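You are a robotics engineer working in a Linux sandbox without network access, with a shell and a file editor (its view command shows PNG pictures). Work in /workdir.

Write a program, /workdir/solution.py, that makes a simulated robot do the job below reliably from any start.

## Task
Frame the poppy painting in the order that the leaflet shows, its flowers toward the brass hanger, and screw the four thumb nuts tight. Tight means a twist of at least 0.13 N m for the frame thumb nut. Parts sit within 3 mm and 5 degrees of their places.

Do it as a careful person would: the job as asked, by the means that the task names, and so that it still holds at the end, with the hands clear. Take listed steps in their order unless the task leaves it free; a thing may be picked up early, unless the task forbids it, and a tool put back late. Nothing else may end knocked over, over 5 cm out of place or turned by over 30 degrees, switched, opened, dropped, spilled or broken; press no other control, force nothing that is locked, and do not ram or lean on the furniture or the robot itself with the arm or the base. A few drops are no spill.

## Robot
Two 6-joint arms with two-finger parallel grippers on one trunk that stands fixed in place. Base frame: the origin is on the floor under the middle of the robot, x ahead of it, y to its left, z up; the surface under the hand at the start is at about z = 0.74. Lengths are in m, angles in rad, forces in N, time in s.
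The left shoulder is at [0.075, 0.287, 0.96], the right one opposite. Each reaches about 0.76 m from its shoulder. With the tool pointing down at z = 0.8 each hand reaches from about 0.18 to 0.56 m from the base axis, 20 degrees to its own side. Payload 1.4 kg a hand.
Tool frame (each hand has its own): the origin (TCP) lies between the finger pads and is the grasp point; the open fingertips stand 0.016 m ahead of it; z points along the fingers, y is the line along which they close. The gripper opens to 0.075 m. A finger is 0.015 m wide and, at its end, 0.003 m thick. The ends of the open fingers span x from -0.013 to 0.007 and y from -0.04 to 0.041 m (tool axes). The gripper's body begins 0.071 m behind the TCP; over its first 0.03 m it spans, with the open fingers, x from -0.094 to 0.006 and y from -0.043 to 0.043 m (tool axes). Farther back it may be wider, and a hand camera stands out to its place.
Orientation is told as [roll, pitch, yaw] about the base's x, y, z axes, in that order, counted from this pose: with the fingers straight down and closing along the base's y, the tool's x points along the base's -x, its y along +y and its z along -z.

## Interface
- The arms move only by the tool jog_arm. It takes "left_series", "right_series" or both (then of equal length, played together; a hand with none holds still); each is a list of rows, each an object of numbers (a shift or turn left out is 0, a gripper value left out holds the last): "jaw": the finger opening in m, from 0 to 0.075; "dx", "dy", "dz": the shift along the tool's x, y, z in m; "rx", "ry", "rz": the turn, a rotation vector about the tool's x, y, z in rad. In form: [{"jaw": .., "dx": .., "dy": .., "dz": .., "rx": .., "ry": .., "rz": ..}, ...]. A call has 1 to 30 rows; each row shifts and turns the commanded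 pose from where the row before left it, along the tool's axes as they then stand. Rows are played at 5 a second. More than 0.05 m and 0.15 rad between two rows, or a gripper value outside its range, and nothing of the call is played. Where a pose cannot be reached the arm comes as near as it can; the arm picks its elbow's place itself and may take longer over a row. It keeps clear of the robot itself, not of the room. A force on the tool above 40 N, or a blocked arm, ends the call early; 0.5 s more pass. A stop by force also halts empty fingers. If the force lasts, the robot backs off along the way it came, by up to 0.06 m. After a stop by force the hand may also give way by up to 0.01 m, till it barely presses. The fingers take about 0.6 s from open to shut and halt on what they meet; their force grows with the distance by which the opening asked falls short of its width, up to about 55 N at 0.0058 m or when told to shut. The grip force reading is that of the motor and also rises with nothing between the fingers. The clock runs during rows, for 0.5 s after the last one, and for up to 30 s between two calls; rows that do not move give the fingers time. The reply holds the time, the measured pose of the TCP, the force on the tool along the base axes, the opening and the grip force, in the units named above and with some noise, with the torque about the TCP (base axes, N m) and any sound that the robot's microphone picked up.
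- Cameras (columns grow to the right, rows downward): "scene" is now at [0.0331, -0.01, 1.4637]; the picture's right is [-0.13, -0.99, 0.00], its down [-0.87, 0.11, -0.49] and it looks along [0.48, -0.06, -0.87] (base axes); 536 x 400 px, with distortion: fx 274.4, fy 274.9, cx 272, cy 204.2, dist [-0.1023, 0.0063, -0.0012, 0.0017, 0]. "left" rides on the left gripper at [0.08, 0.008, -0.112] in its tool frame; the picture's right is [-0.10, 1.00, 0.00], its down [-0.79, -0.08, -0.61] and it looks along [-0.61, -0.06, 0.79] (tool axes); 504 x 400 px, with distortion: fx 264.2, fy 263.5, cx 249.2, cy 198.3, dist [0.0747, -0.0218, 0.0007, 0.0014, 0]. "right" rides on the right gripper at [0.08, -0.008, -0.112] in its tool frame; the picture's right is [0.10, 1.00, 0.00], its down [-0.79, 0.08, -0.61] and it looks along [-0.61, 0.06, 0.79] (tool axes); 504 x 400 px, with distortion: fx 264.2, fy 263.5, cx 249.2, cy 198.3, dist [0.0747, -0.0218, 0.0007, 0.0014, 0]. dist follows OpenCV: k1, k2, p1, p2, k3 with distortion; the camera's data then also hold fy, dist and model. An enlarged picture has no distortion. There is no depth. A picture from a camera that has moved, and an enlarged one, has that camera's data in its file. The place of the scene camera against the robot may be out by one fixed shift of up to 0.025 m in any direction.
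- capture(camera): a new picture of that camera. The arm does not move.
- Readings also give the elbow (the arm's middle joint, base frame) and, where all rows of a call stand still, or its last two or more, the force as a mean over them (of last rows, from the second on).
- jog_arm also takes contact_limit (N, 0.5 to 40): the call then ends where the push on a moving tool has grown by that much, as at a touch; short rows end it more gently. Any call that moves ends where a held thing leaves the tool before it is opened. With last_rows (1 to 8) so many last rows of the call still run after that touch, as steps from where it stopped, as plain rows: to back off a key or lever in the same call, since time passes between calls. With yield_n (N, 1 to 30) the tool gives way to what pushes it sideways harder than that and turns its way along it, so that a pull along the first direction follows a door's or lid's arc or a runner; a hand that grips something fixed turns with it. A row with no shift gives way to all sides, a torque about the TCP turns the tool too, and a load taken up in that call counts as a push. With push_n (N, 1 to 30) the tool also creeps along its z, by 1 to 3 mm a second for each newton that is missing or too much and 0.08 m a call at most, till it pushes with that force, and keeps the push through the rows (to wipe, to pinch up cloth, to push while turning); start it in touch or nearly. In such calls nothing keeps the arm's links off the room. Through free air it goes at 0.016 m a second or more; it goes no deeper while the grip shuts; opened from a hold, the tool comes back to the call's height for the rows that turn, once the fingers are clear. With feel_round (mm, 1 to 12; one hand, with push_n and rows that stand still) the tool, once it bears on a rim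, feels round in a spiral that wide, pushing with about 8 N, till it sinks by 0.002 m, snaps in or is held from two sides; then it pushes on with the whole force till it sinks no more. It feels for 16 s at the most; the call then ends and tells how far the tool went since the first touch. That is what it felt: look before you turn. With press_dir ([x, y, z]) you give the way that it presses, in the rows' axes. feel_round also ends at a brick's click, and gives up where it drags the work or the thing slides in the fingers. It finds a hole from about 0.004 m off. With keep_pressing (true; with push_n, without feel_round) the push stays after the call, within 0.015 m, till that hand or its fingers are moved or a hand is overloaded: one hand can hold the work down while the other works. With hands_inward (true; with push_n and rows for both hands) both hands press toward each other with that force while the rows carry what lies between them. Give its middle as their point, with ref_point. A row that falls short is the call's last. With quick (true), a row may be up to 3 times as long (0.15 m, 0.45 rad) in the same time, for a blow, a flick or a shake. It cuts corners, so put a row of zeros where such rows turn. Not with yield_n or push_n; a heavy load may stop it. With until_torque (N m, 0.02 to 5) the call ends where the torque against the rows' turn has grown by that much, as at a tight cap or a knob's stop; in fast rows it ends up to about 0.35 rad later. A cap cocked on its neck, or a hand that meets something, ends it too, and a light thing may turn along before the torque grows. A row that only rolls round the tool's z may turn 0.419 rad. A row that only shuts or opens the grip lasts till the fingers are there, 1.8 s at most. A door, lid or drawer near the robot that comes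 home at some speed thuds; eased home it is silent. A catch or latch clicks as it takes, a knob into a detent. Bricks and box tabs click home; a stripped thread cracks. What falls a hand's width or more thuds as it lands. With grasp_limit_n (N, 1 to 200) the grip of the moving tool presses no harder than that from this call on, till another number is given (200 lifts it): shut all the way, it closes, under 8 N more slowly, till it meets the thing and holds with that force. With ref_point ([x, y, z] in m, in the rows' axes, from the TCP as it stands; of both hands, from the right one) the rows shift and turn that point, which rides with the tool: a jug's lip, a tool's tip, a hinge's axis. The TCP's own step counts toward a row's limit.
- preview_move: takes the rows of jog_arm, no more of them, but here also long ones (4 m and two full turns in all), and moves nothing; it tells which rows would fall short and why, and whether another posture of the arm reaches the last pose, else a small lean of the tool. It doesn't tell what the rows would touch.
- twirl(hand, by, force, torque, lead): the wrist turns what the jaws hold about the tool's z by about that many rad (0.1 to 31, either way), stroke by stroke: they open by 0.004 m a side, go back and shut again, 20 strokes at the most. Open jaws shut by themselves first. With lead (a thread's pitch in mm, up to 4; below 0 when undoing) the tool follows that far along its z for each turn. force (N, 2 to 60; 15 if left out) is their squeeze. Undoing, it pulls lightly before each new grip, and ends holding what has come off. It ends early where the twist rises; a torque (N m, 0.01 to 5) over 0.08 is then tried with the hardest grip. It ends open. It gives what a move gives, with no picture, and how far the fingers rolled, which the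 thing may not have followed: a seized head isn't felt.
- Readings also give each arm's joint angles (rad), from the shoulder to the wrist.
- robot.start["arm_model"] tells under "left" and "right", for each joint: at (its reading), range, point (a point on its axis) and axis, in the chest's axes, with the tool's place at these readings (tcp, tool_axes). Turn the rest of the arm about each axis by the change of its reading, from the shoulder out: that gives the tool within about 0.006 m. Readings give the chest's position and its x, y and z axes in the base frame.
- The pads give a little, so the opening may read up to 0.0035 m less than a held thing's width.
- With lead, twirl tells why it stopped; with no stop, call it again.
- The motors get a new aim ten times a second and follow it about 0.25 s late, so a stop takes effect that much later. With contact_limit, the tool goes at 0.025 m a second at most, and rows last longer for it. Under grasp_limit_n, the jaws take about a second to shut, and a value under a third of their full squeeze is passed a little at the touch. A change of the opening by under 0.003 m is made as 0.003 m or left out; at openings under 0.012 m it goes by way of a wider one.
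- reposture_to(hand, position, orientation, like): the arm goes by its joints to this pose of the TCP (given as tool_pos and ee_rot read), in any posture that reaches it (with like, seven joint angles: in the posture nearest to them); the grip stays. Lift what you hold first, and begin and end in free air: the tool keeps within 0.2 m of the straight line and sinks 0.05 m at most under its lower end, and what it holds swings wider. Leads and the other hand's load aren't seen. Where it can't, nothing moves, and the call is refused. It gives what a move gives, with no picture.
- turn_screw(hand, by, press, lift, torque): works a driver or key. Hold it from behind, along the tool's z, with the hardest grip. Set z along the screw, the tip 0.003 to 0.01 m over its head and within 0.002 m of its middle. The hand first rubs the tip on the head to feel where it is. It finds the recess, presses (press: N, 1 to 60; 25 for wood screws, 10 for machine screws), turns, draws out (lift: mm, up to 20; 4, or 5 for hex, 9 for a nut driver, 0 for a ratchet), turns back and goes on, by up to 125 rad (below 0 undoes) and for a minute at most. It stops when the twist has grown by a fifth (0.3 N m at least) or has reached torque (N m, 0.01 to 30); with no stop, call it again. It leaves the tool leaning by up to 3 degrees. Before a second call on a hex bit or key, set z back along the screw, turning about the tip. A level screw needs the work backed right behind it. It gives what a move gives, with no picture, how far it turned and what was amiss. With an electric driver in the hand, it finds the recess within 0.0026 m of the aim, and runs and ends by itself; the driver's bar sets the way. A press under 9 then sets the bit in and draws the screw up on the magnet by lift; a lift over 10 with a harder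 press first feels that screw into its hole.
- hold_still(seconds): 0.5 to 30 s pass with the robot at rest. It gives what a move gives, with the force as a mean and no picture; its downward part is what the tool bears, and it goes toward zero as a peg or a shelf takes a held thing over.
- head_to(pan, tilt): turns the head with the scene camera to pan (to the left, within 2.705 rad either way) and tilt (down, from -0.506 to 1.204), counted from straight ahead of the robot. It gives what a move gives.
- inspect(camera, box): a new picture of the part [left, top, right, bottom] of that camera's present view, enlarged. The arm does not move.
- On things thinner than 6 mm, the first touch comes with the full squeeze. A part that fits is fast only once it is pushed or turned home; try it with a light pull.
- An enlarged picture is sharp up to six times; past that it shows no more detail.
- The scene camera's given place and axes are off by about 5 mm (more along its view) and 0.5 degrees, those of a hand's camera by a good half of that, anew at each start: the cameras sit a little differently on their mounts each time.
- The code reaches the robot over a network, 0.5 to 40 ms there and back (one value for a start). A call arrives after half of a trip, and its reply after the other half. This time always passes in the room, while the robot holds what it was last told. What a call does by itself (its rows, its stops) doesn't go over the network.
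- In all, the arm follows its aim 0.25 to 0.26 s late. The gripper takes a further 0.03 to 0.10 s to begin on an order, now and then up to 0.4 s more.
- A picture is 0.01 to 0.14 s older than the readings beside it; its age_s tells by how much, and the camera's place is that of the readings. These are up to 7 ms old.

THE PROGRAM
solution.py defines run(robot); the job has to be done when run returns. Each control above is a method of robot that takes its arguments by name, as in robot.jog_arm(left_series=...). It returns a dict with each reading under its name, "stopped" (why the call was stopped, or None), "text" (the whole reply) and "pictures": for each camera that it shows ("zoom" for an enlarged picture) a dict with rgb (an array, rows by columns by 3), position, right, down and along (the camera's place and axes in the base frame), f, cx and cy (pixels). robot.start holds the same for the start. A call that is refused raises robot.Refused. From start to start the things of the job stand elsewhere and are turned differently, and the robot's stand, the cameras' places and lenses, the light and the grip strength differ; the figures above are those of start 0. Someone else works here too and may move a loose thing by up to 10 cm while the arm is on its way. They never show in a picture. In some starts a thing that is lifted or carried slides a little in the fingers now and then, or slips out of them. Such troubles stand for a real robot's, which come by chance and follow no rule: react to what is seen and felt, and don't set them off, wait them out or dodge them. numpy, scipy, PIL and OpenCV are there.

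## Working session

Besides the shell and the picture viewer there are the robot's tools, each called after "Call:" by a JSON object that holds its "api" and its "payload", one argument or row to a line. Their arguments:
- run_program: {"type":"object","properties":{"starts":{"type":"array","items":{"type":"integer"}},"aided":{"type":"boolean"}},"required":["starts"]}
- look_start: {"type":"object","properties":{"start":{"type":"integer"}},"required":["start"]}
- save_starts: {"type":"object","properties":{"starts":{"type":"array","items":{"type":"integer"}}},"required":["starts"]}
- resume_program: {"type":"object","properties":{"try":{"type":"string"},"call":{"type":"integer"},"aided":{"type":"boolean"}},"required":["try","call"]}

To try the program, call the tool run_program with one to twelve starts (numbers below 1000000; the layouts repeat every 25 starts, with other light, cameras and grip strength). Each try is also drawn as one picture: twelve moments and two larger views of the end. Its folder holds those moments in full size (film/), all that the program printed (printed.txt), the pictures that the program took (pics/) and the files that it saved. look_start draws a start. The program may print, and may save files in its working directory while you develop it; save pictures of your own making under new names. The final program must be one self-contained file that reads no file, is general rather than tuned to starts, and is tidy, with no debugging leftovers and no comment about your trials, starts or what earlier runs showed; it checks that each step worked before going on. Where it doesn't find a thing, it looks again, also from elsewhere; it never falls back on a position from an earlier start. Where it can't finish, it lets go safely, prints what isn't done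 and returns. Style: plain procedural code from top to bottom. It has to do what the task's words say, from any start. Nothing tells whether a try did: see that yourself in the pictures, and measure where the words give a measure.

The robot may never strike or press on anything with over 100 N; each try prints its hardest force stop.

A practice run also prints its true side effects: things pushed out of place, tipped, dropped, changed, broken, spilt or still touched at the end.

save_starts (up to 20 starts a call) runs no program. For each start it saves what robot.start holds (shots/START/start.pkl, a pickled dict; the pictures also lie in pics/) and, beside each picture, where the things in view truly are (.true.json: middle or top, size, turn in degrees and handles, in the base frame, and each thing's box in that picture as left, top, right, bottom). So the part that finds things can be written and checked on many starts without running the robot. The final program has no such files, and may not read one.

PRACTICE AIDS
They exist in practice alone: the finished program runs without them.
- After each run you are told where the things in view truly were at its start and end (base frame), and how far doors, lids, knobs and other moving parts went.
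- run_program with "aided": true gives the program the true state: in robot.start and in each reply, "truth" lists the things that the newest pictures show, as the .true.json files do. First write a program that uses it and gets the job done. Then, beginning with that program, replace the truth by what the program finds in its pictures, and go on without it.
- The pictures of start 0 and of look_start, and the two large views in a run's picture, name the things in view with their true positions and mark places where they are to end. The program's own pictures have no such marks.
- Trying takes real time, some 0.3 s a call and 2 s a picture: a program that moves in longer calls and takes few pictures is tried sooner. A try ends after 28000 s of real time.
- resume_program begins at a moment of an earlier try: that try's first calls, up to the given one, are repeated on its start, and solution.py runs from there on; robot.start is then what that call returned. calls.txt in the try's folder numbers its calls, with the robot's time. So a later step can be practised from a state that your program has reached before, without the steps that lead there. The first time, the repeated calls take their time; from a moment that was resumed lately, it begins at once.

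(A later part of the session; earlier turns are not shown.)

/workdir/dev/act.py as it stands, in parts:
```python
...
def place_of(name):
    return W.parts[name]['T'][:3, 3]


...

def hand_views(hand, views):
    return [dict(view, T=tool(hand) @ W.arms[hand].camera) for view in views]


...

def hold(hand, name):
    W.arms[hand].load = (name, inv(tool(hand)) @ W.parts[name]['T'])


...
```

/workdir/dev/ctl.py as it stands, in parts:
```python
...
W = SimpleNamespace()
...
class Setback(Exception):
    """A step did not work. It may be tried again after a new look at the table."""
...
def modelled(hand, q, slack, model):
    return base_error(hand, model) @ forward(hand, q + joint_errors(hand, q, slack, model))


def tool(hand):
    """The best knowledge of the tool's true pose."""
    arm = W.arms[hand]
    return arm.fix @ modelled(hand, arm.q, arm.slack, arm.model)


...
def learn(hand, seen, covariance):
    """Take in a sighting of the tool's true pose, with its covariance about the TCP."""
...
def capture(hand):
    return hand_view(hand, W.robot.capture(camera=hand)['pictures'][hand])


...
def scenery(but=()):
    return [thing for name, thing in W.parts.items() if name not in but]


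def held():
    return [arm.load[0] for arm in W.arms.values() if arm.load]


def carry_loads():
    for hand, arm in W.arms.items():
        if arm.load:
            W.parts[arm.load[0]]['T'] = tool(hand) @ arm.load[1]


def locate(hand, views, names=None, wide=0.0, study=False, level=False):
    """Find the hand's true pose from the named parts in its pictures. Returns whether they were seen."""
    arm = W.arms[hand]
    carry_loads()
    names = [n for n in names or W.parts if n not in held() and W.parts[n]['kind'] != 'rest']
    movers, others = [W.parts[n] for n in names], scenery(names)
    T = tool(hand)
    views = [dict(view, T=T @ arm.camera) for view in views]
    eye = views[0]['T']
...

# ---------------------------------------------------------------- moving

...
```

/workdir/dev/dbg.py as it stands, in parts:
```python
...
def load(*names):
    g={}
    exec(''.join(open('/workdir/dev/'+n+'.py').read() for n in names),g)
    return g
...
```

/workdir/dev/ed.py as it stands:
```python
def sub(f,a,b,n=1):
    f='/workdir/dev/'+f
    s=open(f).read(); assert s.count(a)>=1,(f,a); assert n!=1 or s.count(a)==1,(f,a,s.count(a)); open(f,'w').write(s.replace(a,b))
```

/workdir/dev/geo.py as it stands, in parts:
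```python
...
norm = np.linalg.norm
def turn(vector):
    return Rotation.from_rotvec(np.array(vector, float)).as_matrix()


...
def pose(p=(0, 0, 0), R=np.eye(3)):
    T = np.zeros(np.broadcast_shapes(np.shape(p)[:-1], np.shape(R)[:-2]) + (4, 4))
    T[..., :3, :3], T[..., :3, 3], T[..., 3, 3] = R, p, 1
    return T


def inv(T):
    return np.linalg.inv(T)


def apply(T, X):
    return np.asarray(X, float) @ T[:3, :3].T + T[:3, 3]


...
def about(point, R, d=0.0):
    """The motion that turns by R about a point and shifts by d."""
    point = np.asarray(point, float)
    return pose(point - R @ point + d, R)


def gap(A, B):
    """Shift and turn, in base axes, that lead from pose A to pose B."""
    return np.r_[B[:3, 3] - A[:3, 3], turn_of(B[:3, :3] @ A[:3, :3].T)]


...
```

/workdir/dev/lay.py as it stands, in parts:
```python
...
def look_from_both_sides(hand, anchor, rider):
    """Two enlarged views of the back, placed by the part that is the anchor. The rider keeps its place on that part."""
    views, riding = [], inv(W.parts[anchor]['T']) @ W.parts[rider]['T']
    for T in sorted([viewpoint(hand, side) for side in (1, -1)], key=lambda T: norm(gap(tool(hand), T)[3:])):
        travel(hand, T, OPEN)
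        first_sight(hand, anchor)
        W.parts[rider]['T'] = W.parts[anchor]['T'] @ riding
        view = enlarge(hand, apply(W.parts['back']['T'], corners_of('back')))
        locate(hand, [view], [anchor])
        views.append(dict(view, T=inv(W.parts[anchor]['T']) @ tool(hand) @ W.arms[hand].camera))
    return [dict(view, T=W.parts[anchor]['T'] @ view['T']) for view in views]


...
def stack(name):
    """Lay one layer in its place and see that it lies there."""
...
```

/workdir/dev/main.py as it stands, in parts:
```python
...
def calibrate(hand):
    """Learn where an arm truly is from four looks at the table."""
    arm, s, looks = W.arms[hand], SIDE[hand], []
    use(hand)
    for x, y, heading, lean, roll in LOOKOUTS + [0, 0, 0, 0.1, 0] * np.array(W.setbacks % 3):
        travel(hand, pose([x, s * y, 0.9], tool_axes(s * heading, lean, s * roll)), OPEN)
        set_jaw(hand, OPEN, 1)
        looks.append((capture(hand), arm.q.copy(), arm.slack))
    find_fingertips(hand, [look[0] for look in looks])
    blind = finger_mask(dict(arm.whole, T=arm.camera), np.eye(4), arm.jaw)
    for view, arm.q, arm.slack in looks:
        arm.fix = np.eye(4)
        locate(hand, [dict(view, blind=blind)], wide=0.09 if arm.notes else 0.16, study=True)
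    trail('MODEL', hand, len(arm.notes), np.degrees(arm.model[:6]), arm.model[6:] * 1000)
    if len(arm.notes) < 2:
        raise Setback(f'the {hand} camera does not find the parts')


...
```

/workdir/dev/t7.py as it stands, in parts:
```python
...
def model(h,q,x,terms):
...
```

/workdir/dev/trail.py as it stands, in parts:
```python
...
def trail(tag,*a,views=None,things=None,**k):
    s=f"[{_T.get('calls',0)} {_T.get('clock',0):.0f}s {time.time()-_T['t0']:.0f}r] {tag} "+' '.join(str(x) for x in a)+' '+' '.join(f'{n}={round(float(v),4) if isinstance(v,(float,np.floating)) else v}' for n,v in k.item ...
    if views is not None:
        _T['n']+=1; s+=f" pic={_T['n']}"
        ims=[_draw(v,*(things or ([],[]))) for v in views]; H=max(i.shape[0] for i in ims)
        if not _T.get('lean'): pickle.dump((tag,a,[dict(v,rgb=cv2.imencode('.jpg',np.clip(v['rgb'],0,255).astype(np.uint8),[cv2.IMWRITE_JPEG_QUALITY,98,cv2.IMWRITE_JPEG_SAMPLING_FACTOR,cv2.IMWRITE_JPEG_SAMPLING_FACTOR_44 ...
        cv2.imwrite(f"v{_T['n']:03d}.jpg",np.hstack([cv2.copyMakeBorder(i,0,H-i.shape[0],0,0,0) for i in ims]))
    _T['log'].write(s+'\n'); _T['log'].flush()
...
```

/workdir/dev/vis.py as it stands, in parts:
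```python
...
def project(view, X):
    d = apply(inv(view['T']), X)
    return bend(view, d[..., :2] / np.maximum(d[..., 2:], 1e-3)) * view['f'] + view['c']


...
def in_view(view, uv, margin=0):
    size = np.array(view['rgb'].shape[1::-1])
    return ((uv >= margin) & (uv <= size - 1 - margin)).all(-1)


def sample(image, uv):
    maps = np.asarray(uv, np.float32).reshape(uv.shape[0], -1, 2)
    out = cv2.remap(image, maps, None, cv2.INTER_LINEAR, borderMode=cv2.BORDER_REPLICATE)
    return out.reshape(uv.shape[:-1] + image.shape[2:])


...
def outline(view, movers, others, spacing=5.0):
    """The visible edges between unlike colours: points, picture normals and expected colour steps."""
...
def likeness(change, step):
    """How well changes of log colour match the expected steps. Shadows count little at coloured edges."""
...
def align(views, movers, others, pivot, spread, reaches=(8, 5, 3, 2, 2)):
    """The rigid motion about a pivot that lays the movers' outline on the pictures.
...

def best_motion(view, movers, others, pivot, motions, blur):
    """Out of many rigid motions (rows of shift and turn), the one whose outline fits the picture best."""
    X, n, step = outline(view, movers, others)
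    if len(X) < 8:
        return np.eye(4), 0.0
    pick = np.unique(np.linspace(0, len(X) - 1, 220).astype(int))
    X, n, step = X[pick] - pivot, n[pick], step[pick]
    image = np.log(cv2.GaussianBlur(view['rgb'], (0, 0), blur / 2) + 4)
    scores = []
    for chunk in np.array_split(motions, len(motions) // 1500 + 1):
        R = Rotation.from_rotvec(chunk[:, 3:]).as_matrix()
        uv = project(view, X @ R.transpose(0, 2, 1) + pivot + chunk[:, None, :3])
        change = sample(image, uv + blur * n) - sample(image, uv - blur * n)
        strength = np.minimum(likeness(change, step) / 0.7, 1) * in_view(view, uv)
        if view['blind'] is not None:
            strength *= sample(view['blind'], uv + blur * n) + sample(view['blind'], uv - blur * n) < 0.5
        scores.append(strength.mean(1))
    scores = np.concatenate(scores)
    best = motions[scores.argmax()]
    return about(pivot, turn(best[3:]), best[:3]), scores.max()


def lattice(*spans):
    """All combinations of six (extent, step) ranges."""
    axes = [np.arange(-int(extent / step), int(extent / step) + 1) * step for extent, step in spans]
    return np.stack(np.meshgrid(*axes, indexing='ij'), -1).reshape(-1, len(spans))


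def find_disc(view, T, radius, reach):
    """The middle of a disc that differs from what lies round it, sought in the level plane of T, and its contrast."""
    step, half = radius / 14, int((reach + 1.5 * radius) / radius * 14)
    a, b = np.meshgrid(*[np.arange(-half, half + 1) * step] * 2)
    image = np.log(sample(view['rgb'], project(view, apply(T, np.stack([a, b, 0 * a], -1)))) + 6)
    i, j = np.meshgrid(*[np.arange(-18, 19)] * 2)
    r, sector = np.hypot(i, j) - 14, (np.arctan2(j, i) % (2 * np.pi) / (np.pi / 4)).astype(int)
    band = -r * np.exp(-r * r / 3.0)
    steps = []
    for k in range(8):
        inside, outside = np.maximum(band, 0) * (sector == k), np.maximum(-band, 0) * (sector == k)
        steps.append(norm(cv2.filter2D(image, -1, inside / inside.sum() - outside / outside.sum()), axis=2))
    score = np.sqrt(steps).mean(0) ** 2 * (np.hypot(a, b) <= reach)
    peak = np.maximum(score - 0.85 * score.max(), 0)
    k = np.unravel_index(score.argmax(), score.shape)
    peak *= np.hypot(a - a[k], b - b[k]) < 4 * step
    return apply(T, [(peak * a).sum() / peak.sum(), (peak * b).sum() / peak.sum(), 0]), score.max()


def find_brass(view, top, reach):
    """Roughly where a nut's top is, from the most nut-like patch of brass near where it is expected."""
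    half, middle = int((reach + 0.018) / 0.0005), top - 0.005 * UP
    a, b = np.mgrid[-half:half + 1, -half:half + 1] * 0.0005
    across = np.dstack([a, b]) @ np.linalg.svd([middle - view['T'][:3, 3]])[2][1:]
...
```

```bash
cd /workdir/dev && mkdir -p bak && cp geo.py kin.py vis.py ctl.py plan.py act.py find.py shove.py lay.py nut.py main.py trail.py bak/ && cat > e40.py <<'E'
from ed import sub
import re
s=open('ctl.py').read()
a=s.index('def locate('); b=s.index('# ---------------------------------------------------------------- moving')
s=s[:a]+'''def locate(hand, view, names=None, wide=0.0):
    """Find the hand's true pose from the named parts in its picture. wide is the angle by which it may be out.

    Returns the share of their outline that shows, or 0. A wide look at all parts also teaches the arm's model.
    """
    arm, study, rough = W.arms[hand], wide and not names, wide > 0.05
    carry_loads()
    names = [n for n in names or W.parts if n not in held() and W.parts[n]['kind'] != 'rest']
    movers, others, T = [W.parts[n] for n in names], scenery(names), tool(hand)

    def seen_from(T):
        if arm.load:
            W.parts[arm.load[0]]['T'] = T @ arm.load[1]
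        return dict(view, T=T @ arm.camera)

    if wide:
        turns = [(0, 1)] * 3 + [(wide, 0.013), (wide, 0.013), (wide * 0.8, 0.03)]
        T = inv(best_motion(seen_from(T), movers, others, T @ arm.camera, turns, 3)) @ T
        spread, reaches = ((0.02, 0.05), (14, 10, 6)) if rough else ((0.0035, 0.008), (10, 6))
        T = inv(align([seen_from(T)], movers, others, T[:3, 3], np.repeat(spread, 3), reaches)[0]) @ T
    spread = np.repeat([0.003, 0.02 if rough else 0.006], 3)
    motion, share, count, covariance = align([seen_from(T)], movers, others, T[:3, 3], spread, (7, 4, 3, 2))
    T = inv(motion) @ T
    seen = share > 0.5 and count > (100 if study else 30) or share > 0.62 and count > 15 and not wide
    seen &= rough or norm(gap(tool(hand), T)[:3]) < 0.016 and norm(gap(tool(hand), T)[3:]) < 0.045
    trail('locate', hand, share=share, count=count, off=gap(tool(hand), T) * 1000, views=[seen_from(T)], things=(movers, others))
    if seen:
        if study:
            learn(hand, T, covariance)
        arm.fix = T @ inv(modelled(hand, arm.q, arm.slack, arm.model))
    carry_loads()
    return share * seen


'''+s[b:]
open('ctl.py','w').write(s)

s=open('vis.py').read()
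a=s.index('def best_motion('); b=s.index('def find_disc(')
s=s[:a]+'''def lattice(*spans):
    """All combinations of some (extent, step) ranges."""
    axes = [np.arange(-int(extent / step), int(extent / step) + 1) * step for extent, step in spans]
    return np.stack(np.meshgrid(*axes, indexing='ij'), -1).reshape(-1, len(spans))


def best_motion(view, movers, others, axes, spans, blur):
    """The rigid motion whose outline fits the picture best, out of six ranges along and about the axes of a pose."""
    X, n, step = outline(view, movers, others)
    if len(X) < 8:
        return np.eye(4)
    motions, pivot = lattice(*spans) @ np.kron(np.eye(2), axes[:3, :3].T), axes[:3, 3]
    pick = np.unique(np.linspace(0, len(X) - 1, 220).astype(int))
    X, n, step = X[pick] - pivot, n[pick], step[pick]
    image = np.log(cv2.GaussianBlur(view['rgb'], (0, 0), blur / 2) + 4)
    scores = []
    for chunk in np.array_split(motions, len(motions) // 1500 + 1):
        R = Rotation.from_rotvec(chunk[:, 3:]).as_matrix()
        uv = project(view, X @ R.transpose(0, 2, 1) + pivot + chunk[:, None, :3])
        change = sample(image, uv + blur * n) - sample(image, uv - blur * n)
        strength = np.minimum(likeness(change, step) / 0.7, 1) * in_view(view, uv)
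        if view['blind'] is not None:
            strength *= sample(view['blind'], uv + blur * n) + sample(view['blind'], uv - blur * n) < 0.5
        scores.append(strength.mean(1))
    best = motions[np.concatenate(scores).argmax()]
    return about(pivot, turn(best[3:]), best[:3])


'''+s[b:]
open('vis.py','w').write(s)

s=open('act.py').read()
a=s.index('def hand_views('); b=s.index('def hold(')
s=s[:a]+'''def located(hand, view):
    """A hand's picture, with the camera where it is now known to be."""
    return dict(view, T=tool(hand) @ W.arms[hand].camera)


def fit_part(name, T, views, spread, reaches, pivot=(0, 0, 0)):
    """Lay a part's outline on the pictures, from a pose. spread holds how far it may move along and about its own axes."""
    axes = np.kron(np.eye(2), T[:3, :3])
    covariance = axes @ np.diag(np.maximum(spread, 1e-5) ** 2) @ axes.T
    motion, share, count, _ = align(views, [dict(W.parts[name], T=T)], scenery([name]), apply(T, pivot), covariance, reaches)
    return SimpleNamespace(T=motion @ T, share=share, count=count)


def accept(name, fit, views):
    """Take a fit for a part's pose if enough of the outline was found. Returns that share, or 0."""
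    trail('refit', name, gap(W.parts[name]['T'], fit.T) * 1000, share=fit.share, count=fit.count, views=views, things=([dict(W.parts[name], T=fit.T)], scenery([name])))
    if fit.share < 0.4 or fit.count < 20:
        return 0.0
    W.parts[name]['T'] = fit.T
    return fit.share


def refit(name, views, spread, reaches=(8, 5, 3, 2), pivot=(0, 0, 0)):
    return accept(name, fit_part(name, W.parts[name]['T'], views, spread, reaches, pivot), views)


def seek(name, view, axes, spans, blur=3):
    """The pose of a part that fits a picture best, out of six ranges along and about the axes of a pose."""
    return best_motion(view, [W.parts[name]], scenery([name]), axes, spans, blur) @ W.parts[name]['T']


def sight(hand, name):
    """Look with a hand's camera, and make the hand's pose agree with a part's."""
    view = capture(hand)
    locate(hand, view, [name])
    return located(hand, view)


def first_sight(hand, name):
    """After a journey, find the hand's pose among all parts and make sure that this one is still there."""
    arm, thing, view = W.arms[hand], W.parts[name], capture(hand)
    before, spread = (arm.fix, thing['T']), [0.005, 0.005, 0, 0, 0, 0.04]
    if not locate(hand, view, wide=0.04):
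        locate(hand, view)
    refit(name, [located(hand, view)], spread, (12, 8, 5, 3))
    share = locate(hand, view, [name])
    if share < 0.75:
        first, (arm.fix, thing['T']) = (arm.fix, thing['T']), before
        carry_loads()
        shown = outline(located(hand, view), [thing], scenery([name]))[0]
        axes = pose(shown.mean(0) if len(shown) else place_of(name), thing['T'][:3, :3])
        thing['T'] = seek(name, located(hand, view), axes, [(0.024, 0.003)] * 2 + [(0, 1)] * 3 + [(0.19, 0.03)])
        refit(name, [located(hand, view)], spread, (10, 6, 4, 3), apply(inv(thing['T']), axes[:3, 3]))
        if locate(hand, view, [name]) < max(share + 0.05, 0.6):
            arm.fix, thing['T'] = first
            carry_loads()
            if not share:
                raise Setback(f'the {name} is not where it was')
        else:
            trail('SOUGHT', name, gap(before[1], thing['T']) * 1000)
    return located(hand, view)


'''+s[b:]
open('act.py','w').write(s)
sub('main.py',"locate(hand, [dict(view, blind=blind)], wide=0.09 if arm.notes else 0.16, study=True)","locate(hand, dict(view, blind=blind), wide=0.09 if arm.notes else 0.16)")
sub('lay.py',"locate(hand, [view], [anchor])","locate(hand, view, [anchor])")
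E
python3 e40.py; grep -n "hand_views\|fit_part\|best_motion\|locate(" *.py | grep -v "^t[0-9]\|^e[0-9]\|^exp" | head -40; cd ../runs; python3 - <<'P'
import glob,re,numpy as np
S=[]
for f in glob.glob('038_*/trail.txt'):
    L=open(f).read().split('\n')
    for i,l in enumerate(L[:-2]):
        m=re.search(r"locate (\w+) share=(\S+) count=(\d+) off=\[(.*?)\]",l)
        if m and 'refit' in L[i+1] and 'locate' in L[i+2] and 'travel' in L[i-1]:
            o=np.array(m[4].split(),float); S.append((float(m[2]),np.linalg.norm(o[:3]),np.linalg.norm(o[3:])))
S=np.array(S); g=S[S[:,0]>0.7]; print(len(S),len(g),np.percentile(g,[50,90,97,99,100],axis=0).round(1))
P
```

```text
act.py:95:def fit_part(name, T, views, spread, reaches, pivot=(0, 0, 0)):
act.py:113:    return accept(name, fit_part(name, W.parts[name]['T'], views, spread, reaches, pivot), views)
act.py:118:    return best_motion(view, [W.parts[name]], scenery([name]), axes, spans, blur) @ W.parts[name]['T']
act.py:124:    locate(hand, view, [name])
act.py:132:    if not locate(hand, view, wide=0.04):
act.py:133:        locate(hand, view)
act.py:135:    share = locate(hand, view, [name])
act.py:143:        if locate(hand, view, [name]) < max(share + 0.05, 0.6):
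aided.py:37:    mv_cam(best_motion(vs[1],mv,ot,C,lattice((.03,.003),(.03,.003),(.03,.01),(0,1),(0,1),(0,1)),4)[0])
aided.py:50:            a.fix=np.eye(4); locate(h,[dict(v,blind=finger_mask(dict(v,T=a.camera),np.eye(4),a.jaw))],wide=0.16 if i==0 else 0.09,study=True)
ctl.py:175:def locate(hand, view, names=None, wide=0.0):
ctl.py:192:        T = inv(best_motion(seen_from(T), movers, others, T @ arm.camera, turns, 3)) @ T
lay.py:219:        locate(hand, view, [anchor])
lay.py:244:        fits.append(fit_part(dict(thing, T=guess), views, scenery([name]), [0.003, 0.003, 0.002, 0.03, 0.03, 0.03], (12, 7, 4, 2)))
main.py:21:        locate(hand, dict(view, blind=blind), wide=0.09 if arm.notes else 0.16)
vis.py:291:def best_motion(view, movers, others, axes, spans, blur):
291 201 [[  0.8   3.7   9. ]
 [  0.9   7.3  23.5]
 [  1.   12.   76.8]
 [  1.   17.9 110.9]
 [  1.   19.6 113.4]]
```

```bash
cd /workdir/runs; python3 - <<'P'
import glob,re,numpy as np,collections
S=collections.defaultdict(list);R=collections.defaultdict(list)
for f in glob.glob('03[1-8]_*/trail.txt'):
    L=open(f).read().split('\n'); insurvey=False
    for i,l in enumerate(L):
        m=re.search(r"\] spot (\w+) .*score=(\S+)",l)
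        if m: S[m[1]].append(float(m[2])); insurvey=True
        if 'SURVEY' in l: insurvey=False
        m=re.search(r"\] refit (\w+) .*share=(\S+)",l)
        if m and insurvey: R[m[1]].append(float(m[2]))
for k in S: print(k,len(S[k]),'spot',np.percentile(S[k],[0,3,10,50,100]).round(2),'share',np.percentile(R[k],[0,3,10,50,100]).round(2))
P
grep -h -A12 "SETBACK" 038_start1{04,05,10,12}/trail.txt | grep -E "spot back|refit back" | head -20
```

```text
frame 48 spot [0.87 0.89 0.92 0.94 0.97] share [0.92 0.92 0.96 1.   1.  ]
back 101 spot [0.   0.   0.   0.68 0.89] share [0.55 0.59 0.61 0.82 0.89]
red 29 spot [0.83 0.83 0.86 0.88 0.91] share [0.9  0.9  0.93 0.97 0.99]
gilt 38 spot [0.66 0.67 0.72 0.74 0.78] share [0.74 0.77 0.83 0.9  0.97]
cream 33 spot [0.65 0.66 0.8  0.86 0.91] share [0.78 0.8  1.   1.   1.  ]
painting 25 spot [0.82 0.82 0.83 0.83 0.84] share [0.71 0.81 0.96 1.   1.  ]
pane 40 spot [0.45 0.48 0.64 0.72 0.81] share [0.73 0.8  0.93 0.97 0.99]
nut 237 spot [0.58 0.65 0.71 0.8  0.9 ] share [0.   0.   0.73 0.85 1.  ]
[88 155s 294r] spot back [528. 136.] -92.00000000000001 score=0.6101
[88 155s 301r] refit back [ 2.34 -0.7  -0.   -0.    0.   27.02] share=0.6178 count=161 pic=48
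[287 531s 857r] spot back [510.  70.] -60.00000000000002 score=0.7008
[287 531s 857r] refit back [-8.49 -1.43 -0.   -0.    0.   11.4 ] share=0.6583 count=159 pic=208
[604 994s 1695r] spot back [520.  74.] 36.0 score=0.6427
[604 994s 1696r] refit back [ -9.56  -2.43  -0.    -0.     0.   -24.93] share=0.6862 count=164 pic=296
[799 1279s 2282r] spot back [544.   6.] 136.0 score=0.6335
[799 1279s 2282r] refit back [ -8.88  -1.33  -0.     0.     0.   -13.9 ] share=0.7165 count=278 pic=353
[807 1283s 2290r] spot back [544.   6.] 136.0 score=0.6352
[807 1283s 2291r] refit back [ -8.88  -1.34  -0.     0.     0.   -13.65] share=0.7113 count=276 pic=356
[815 1287s 2298r] spot back [544.   6.] 136.0 score=0.6345
[815 1287s 2298r] refit back [ -8.9   -1.34  -0.     0.     0.   -13.87] share=0.7402 count=287 pic=359
[823 1291s 2307r] spot back [544.   6.] 136.0 score=0.6332
[823 1291s 2308r] refit back [ -8.88  -1.33  -0.     0.     0.   -13.78] share=0.7297 count=283 pic=362
[717 1181s 2025r] spot back [544.  70.] 43.99999999999999 score=0.6048
[717 1181s 2026r] refit back [-10.58  -1.     0.    -0.    -0.   -16.66] share=0.788 count=276 pic=327
[719 1190s 2034r] refit back [ 0.06  0.05  0.   -0.   -0.   -0.01] share=0.8281 count=109 pic=331
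[739 1211s 2074r] spot back [534.  70.] 43.99999999999999 score=0.6144
[739 1211s 2074r] refit back [-9.64 -2.12 -0.    0.   -0.   11.7 ] share=0.7937 count=229 pic=337
[747 1215s 2081r] spot back [534.  70.] 43.99999999999999 score=0.6108
```

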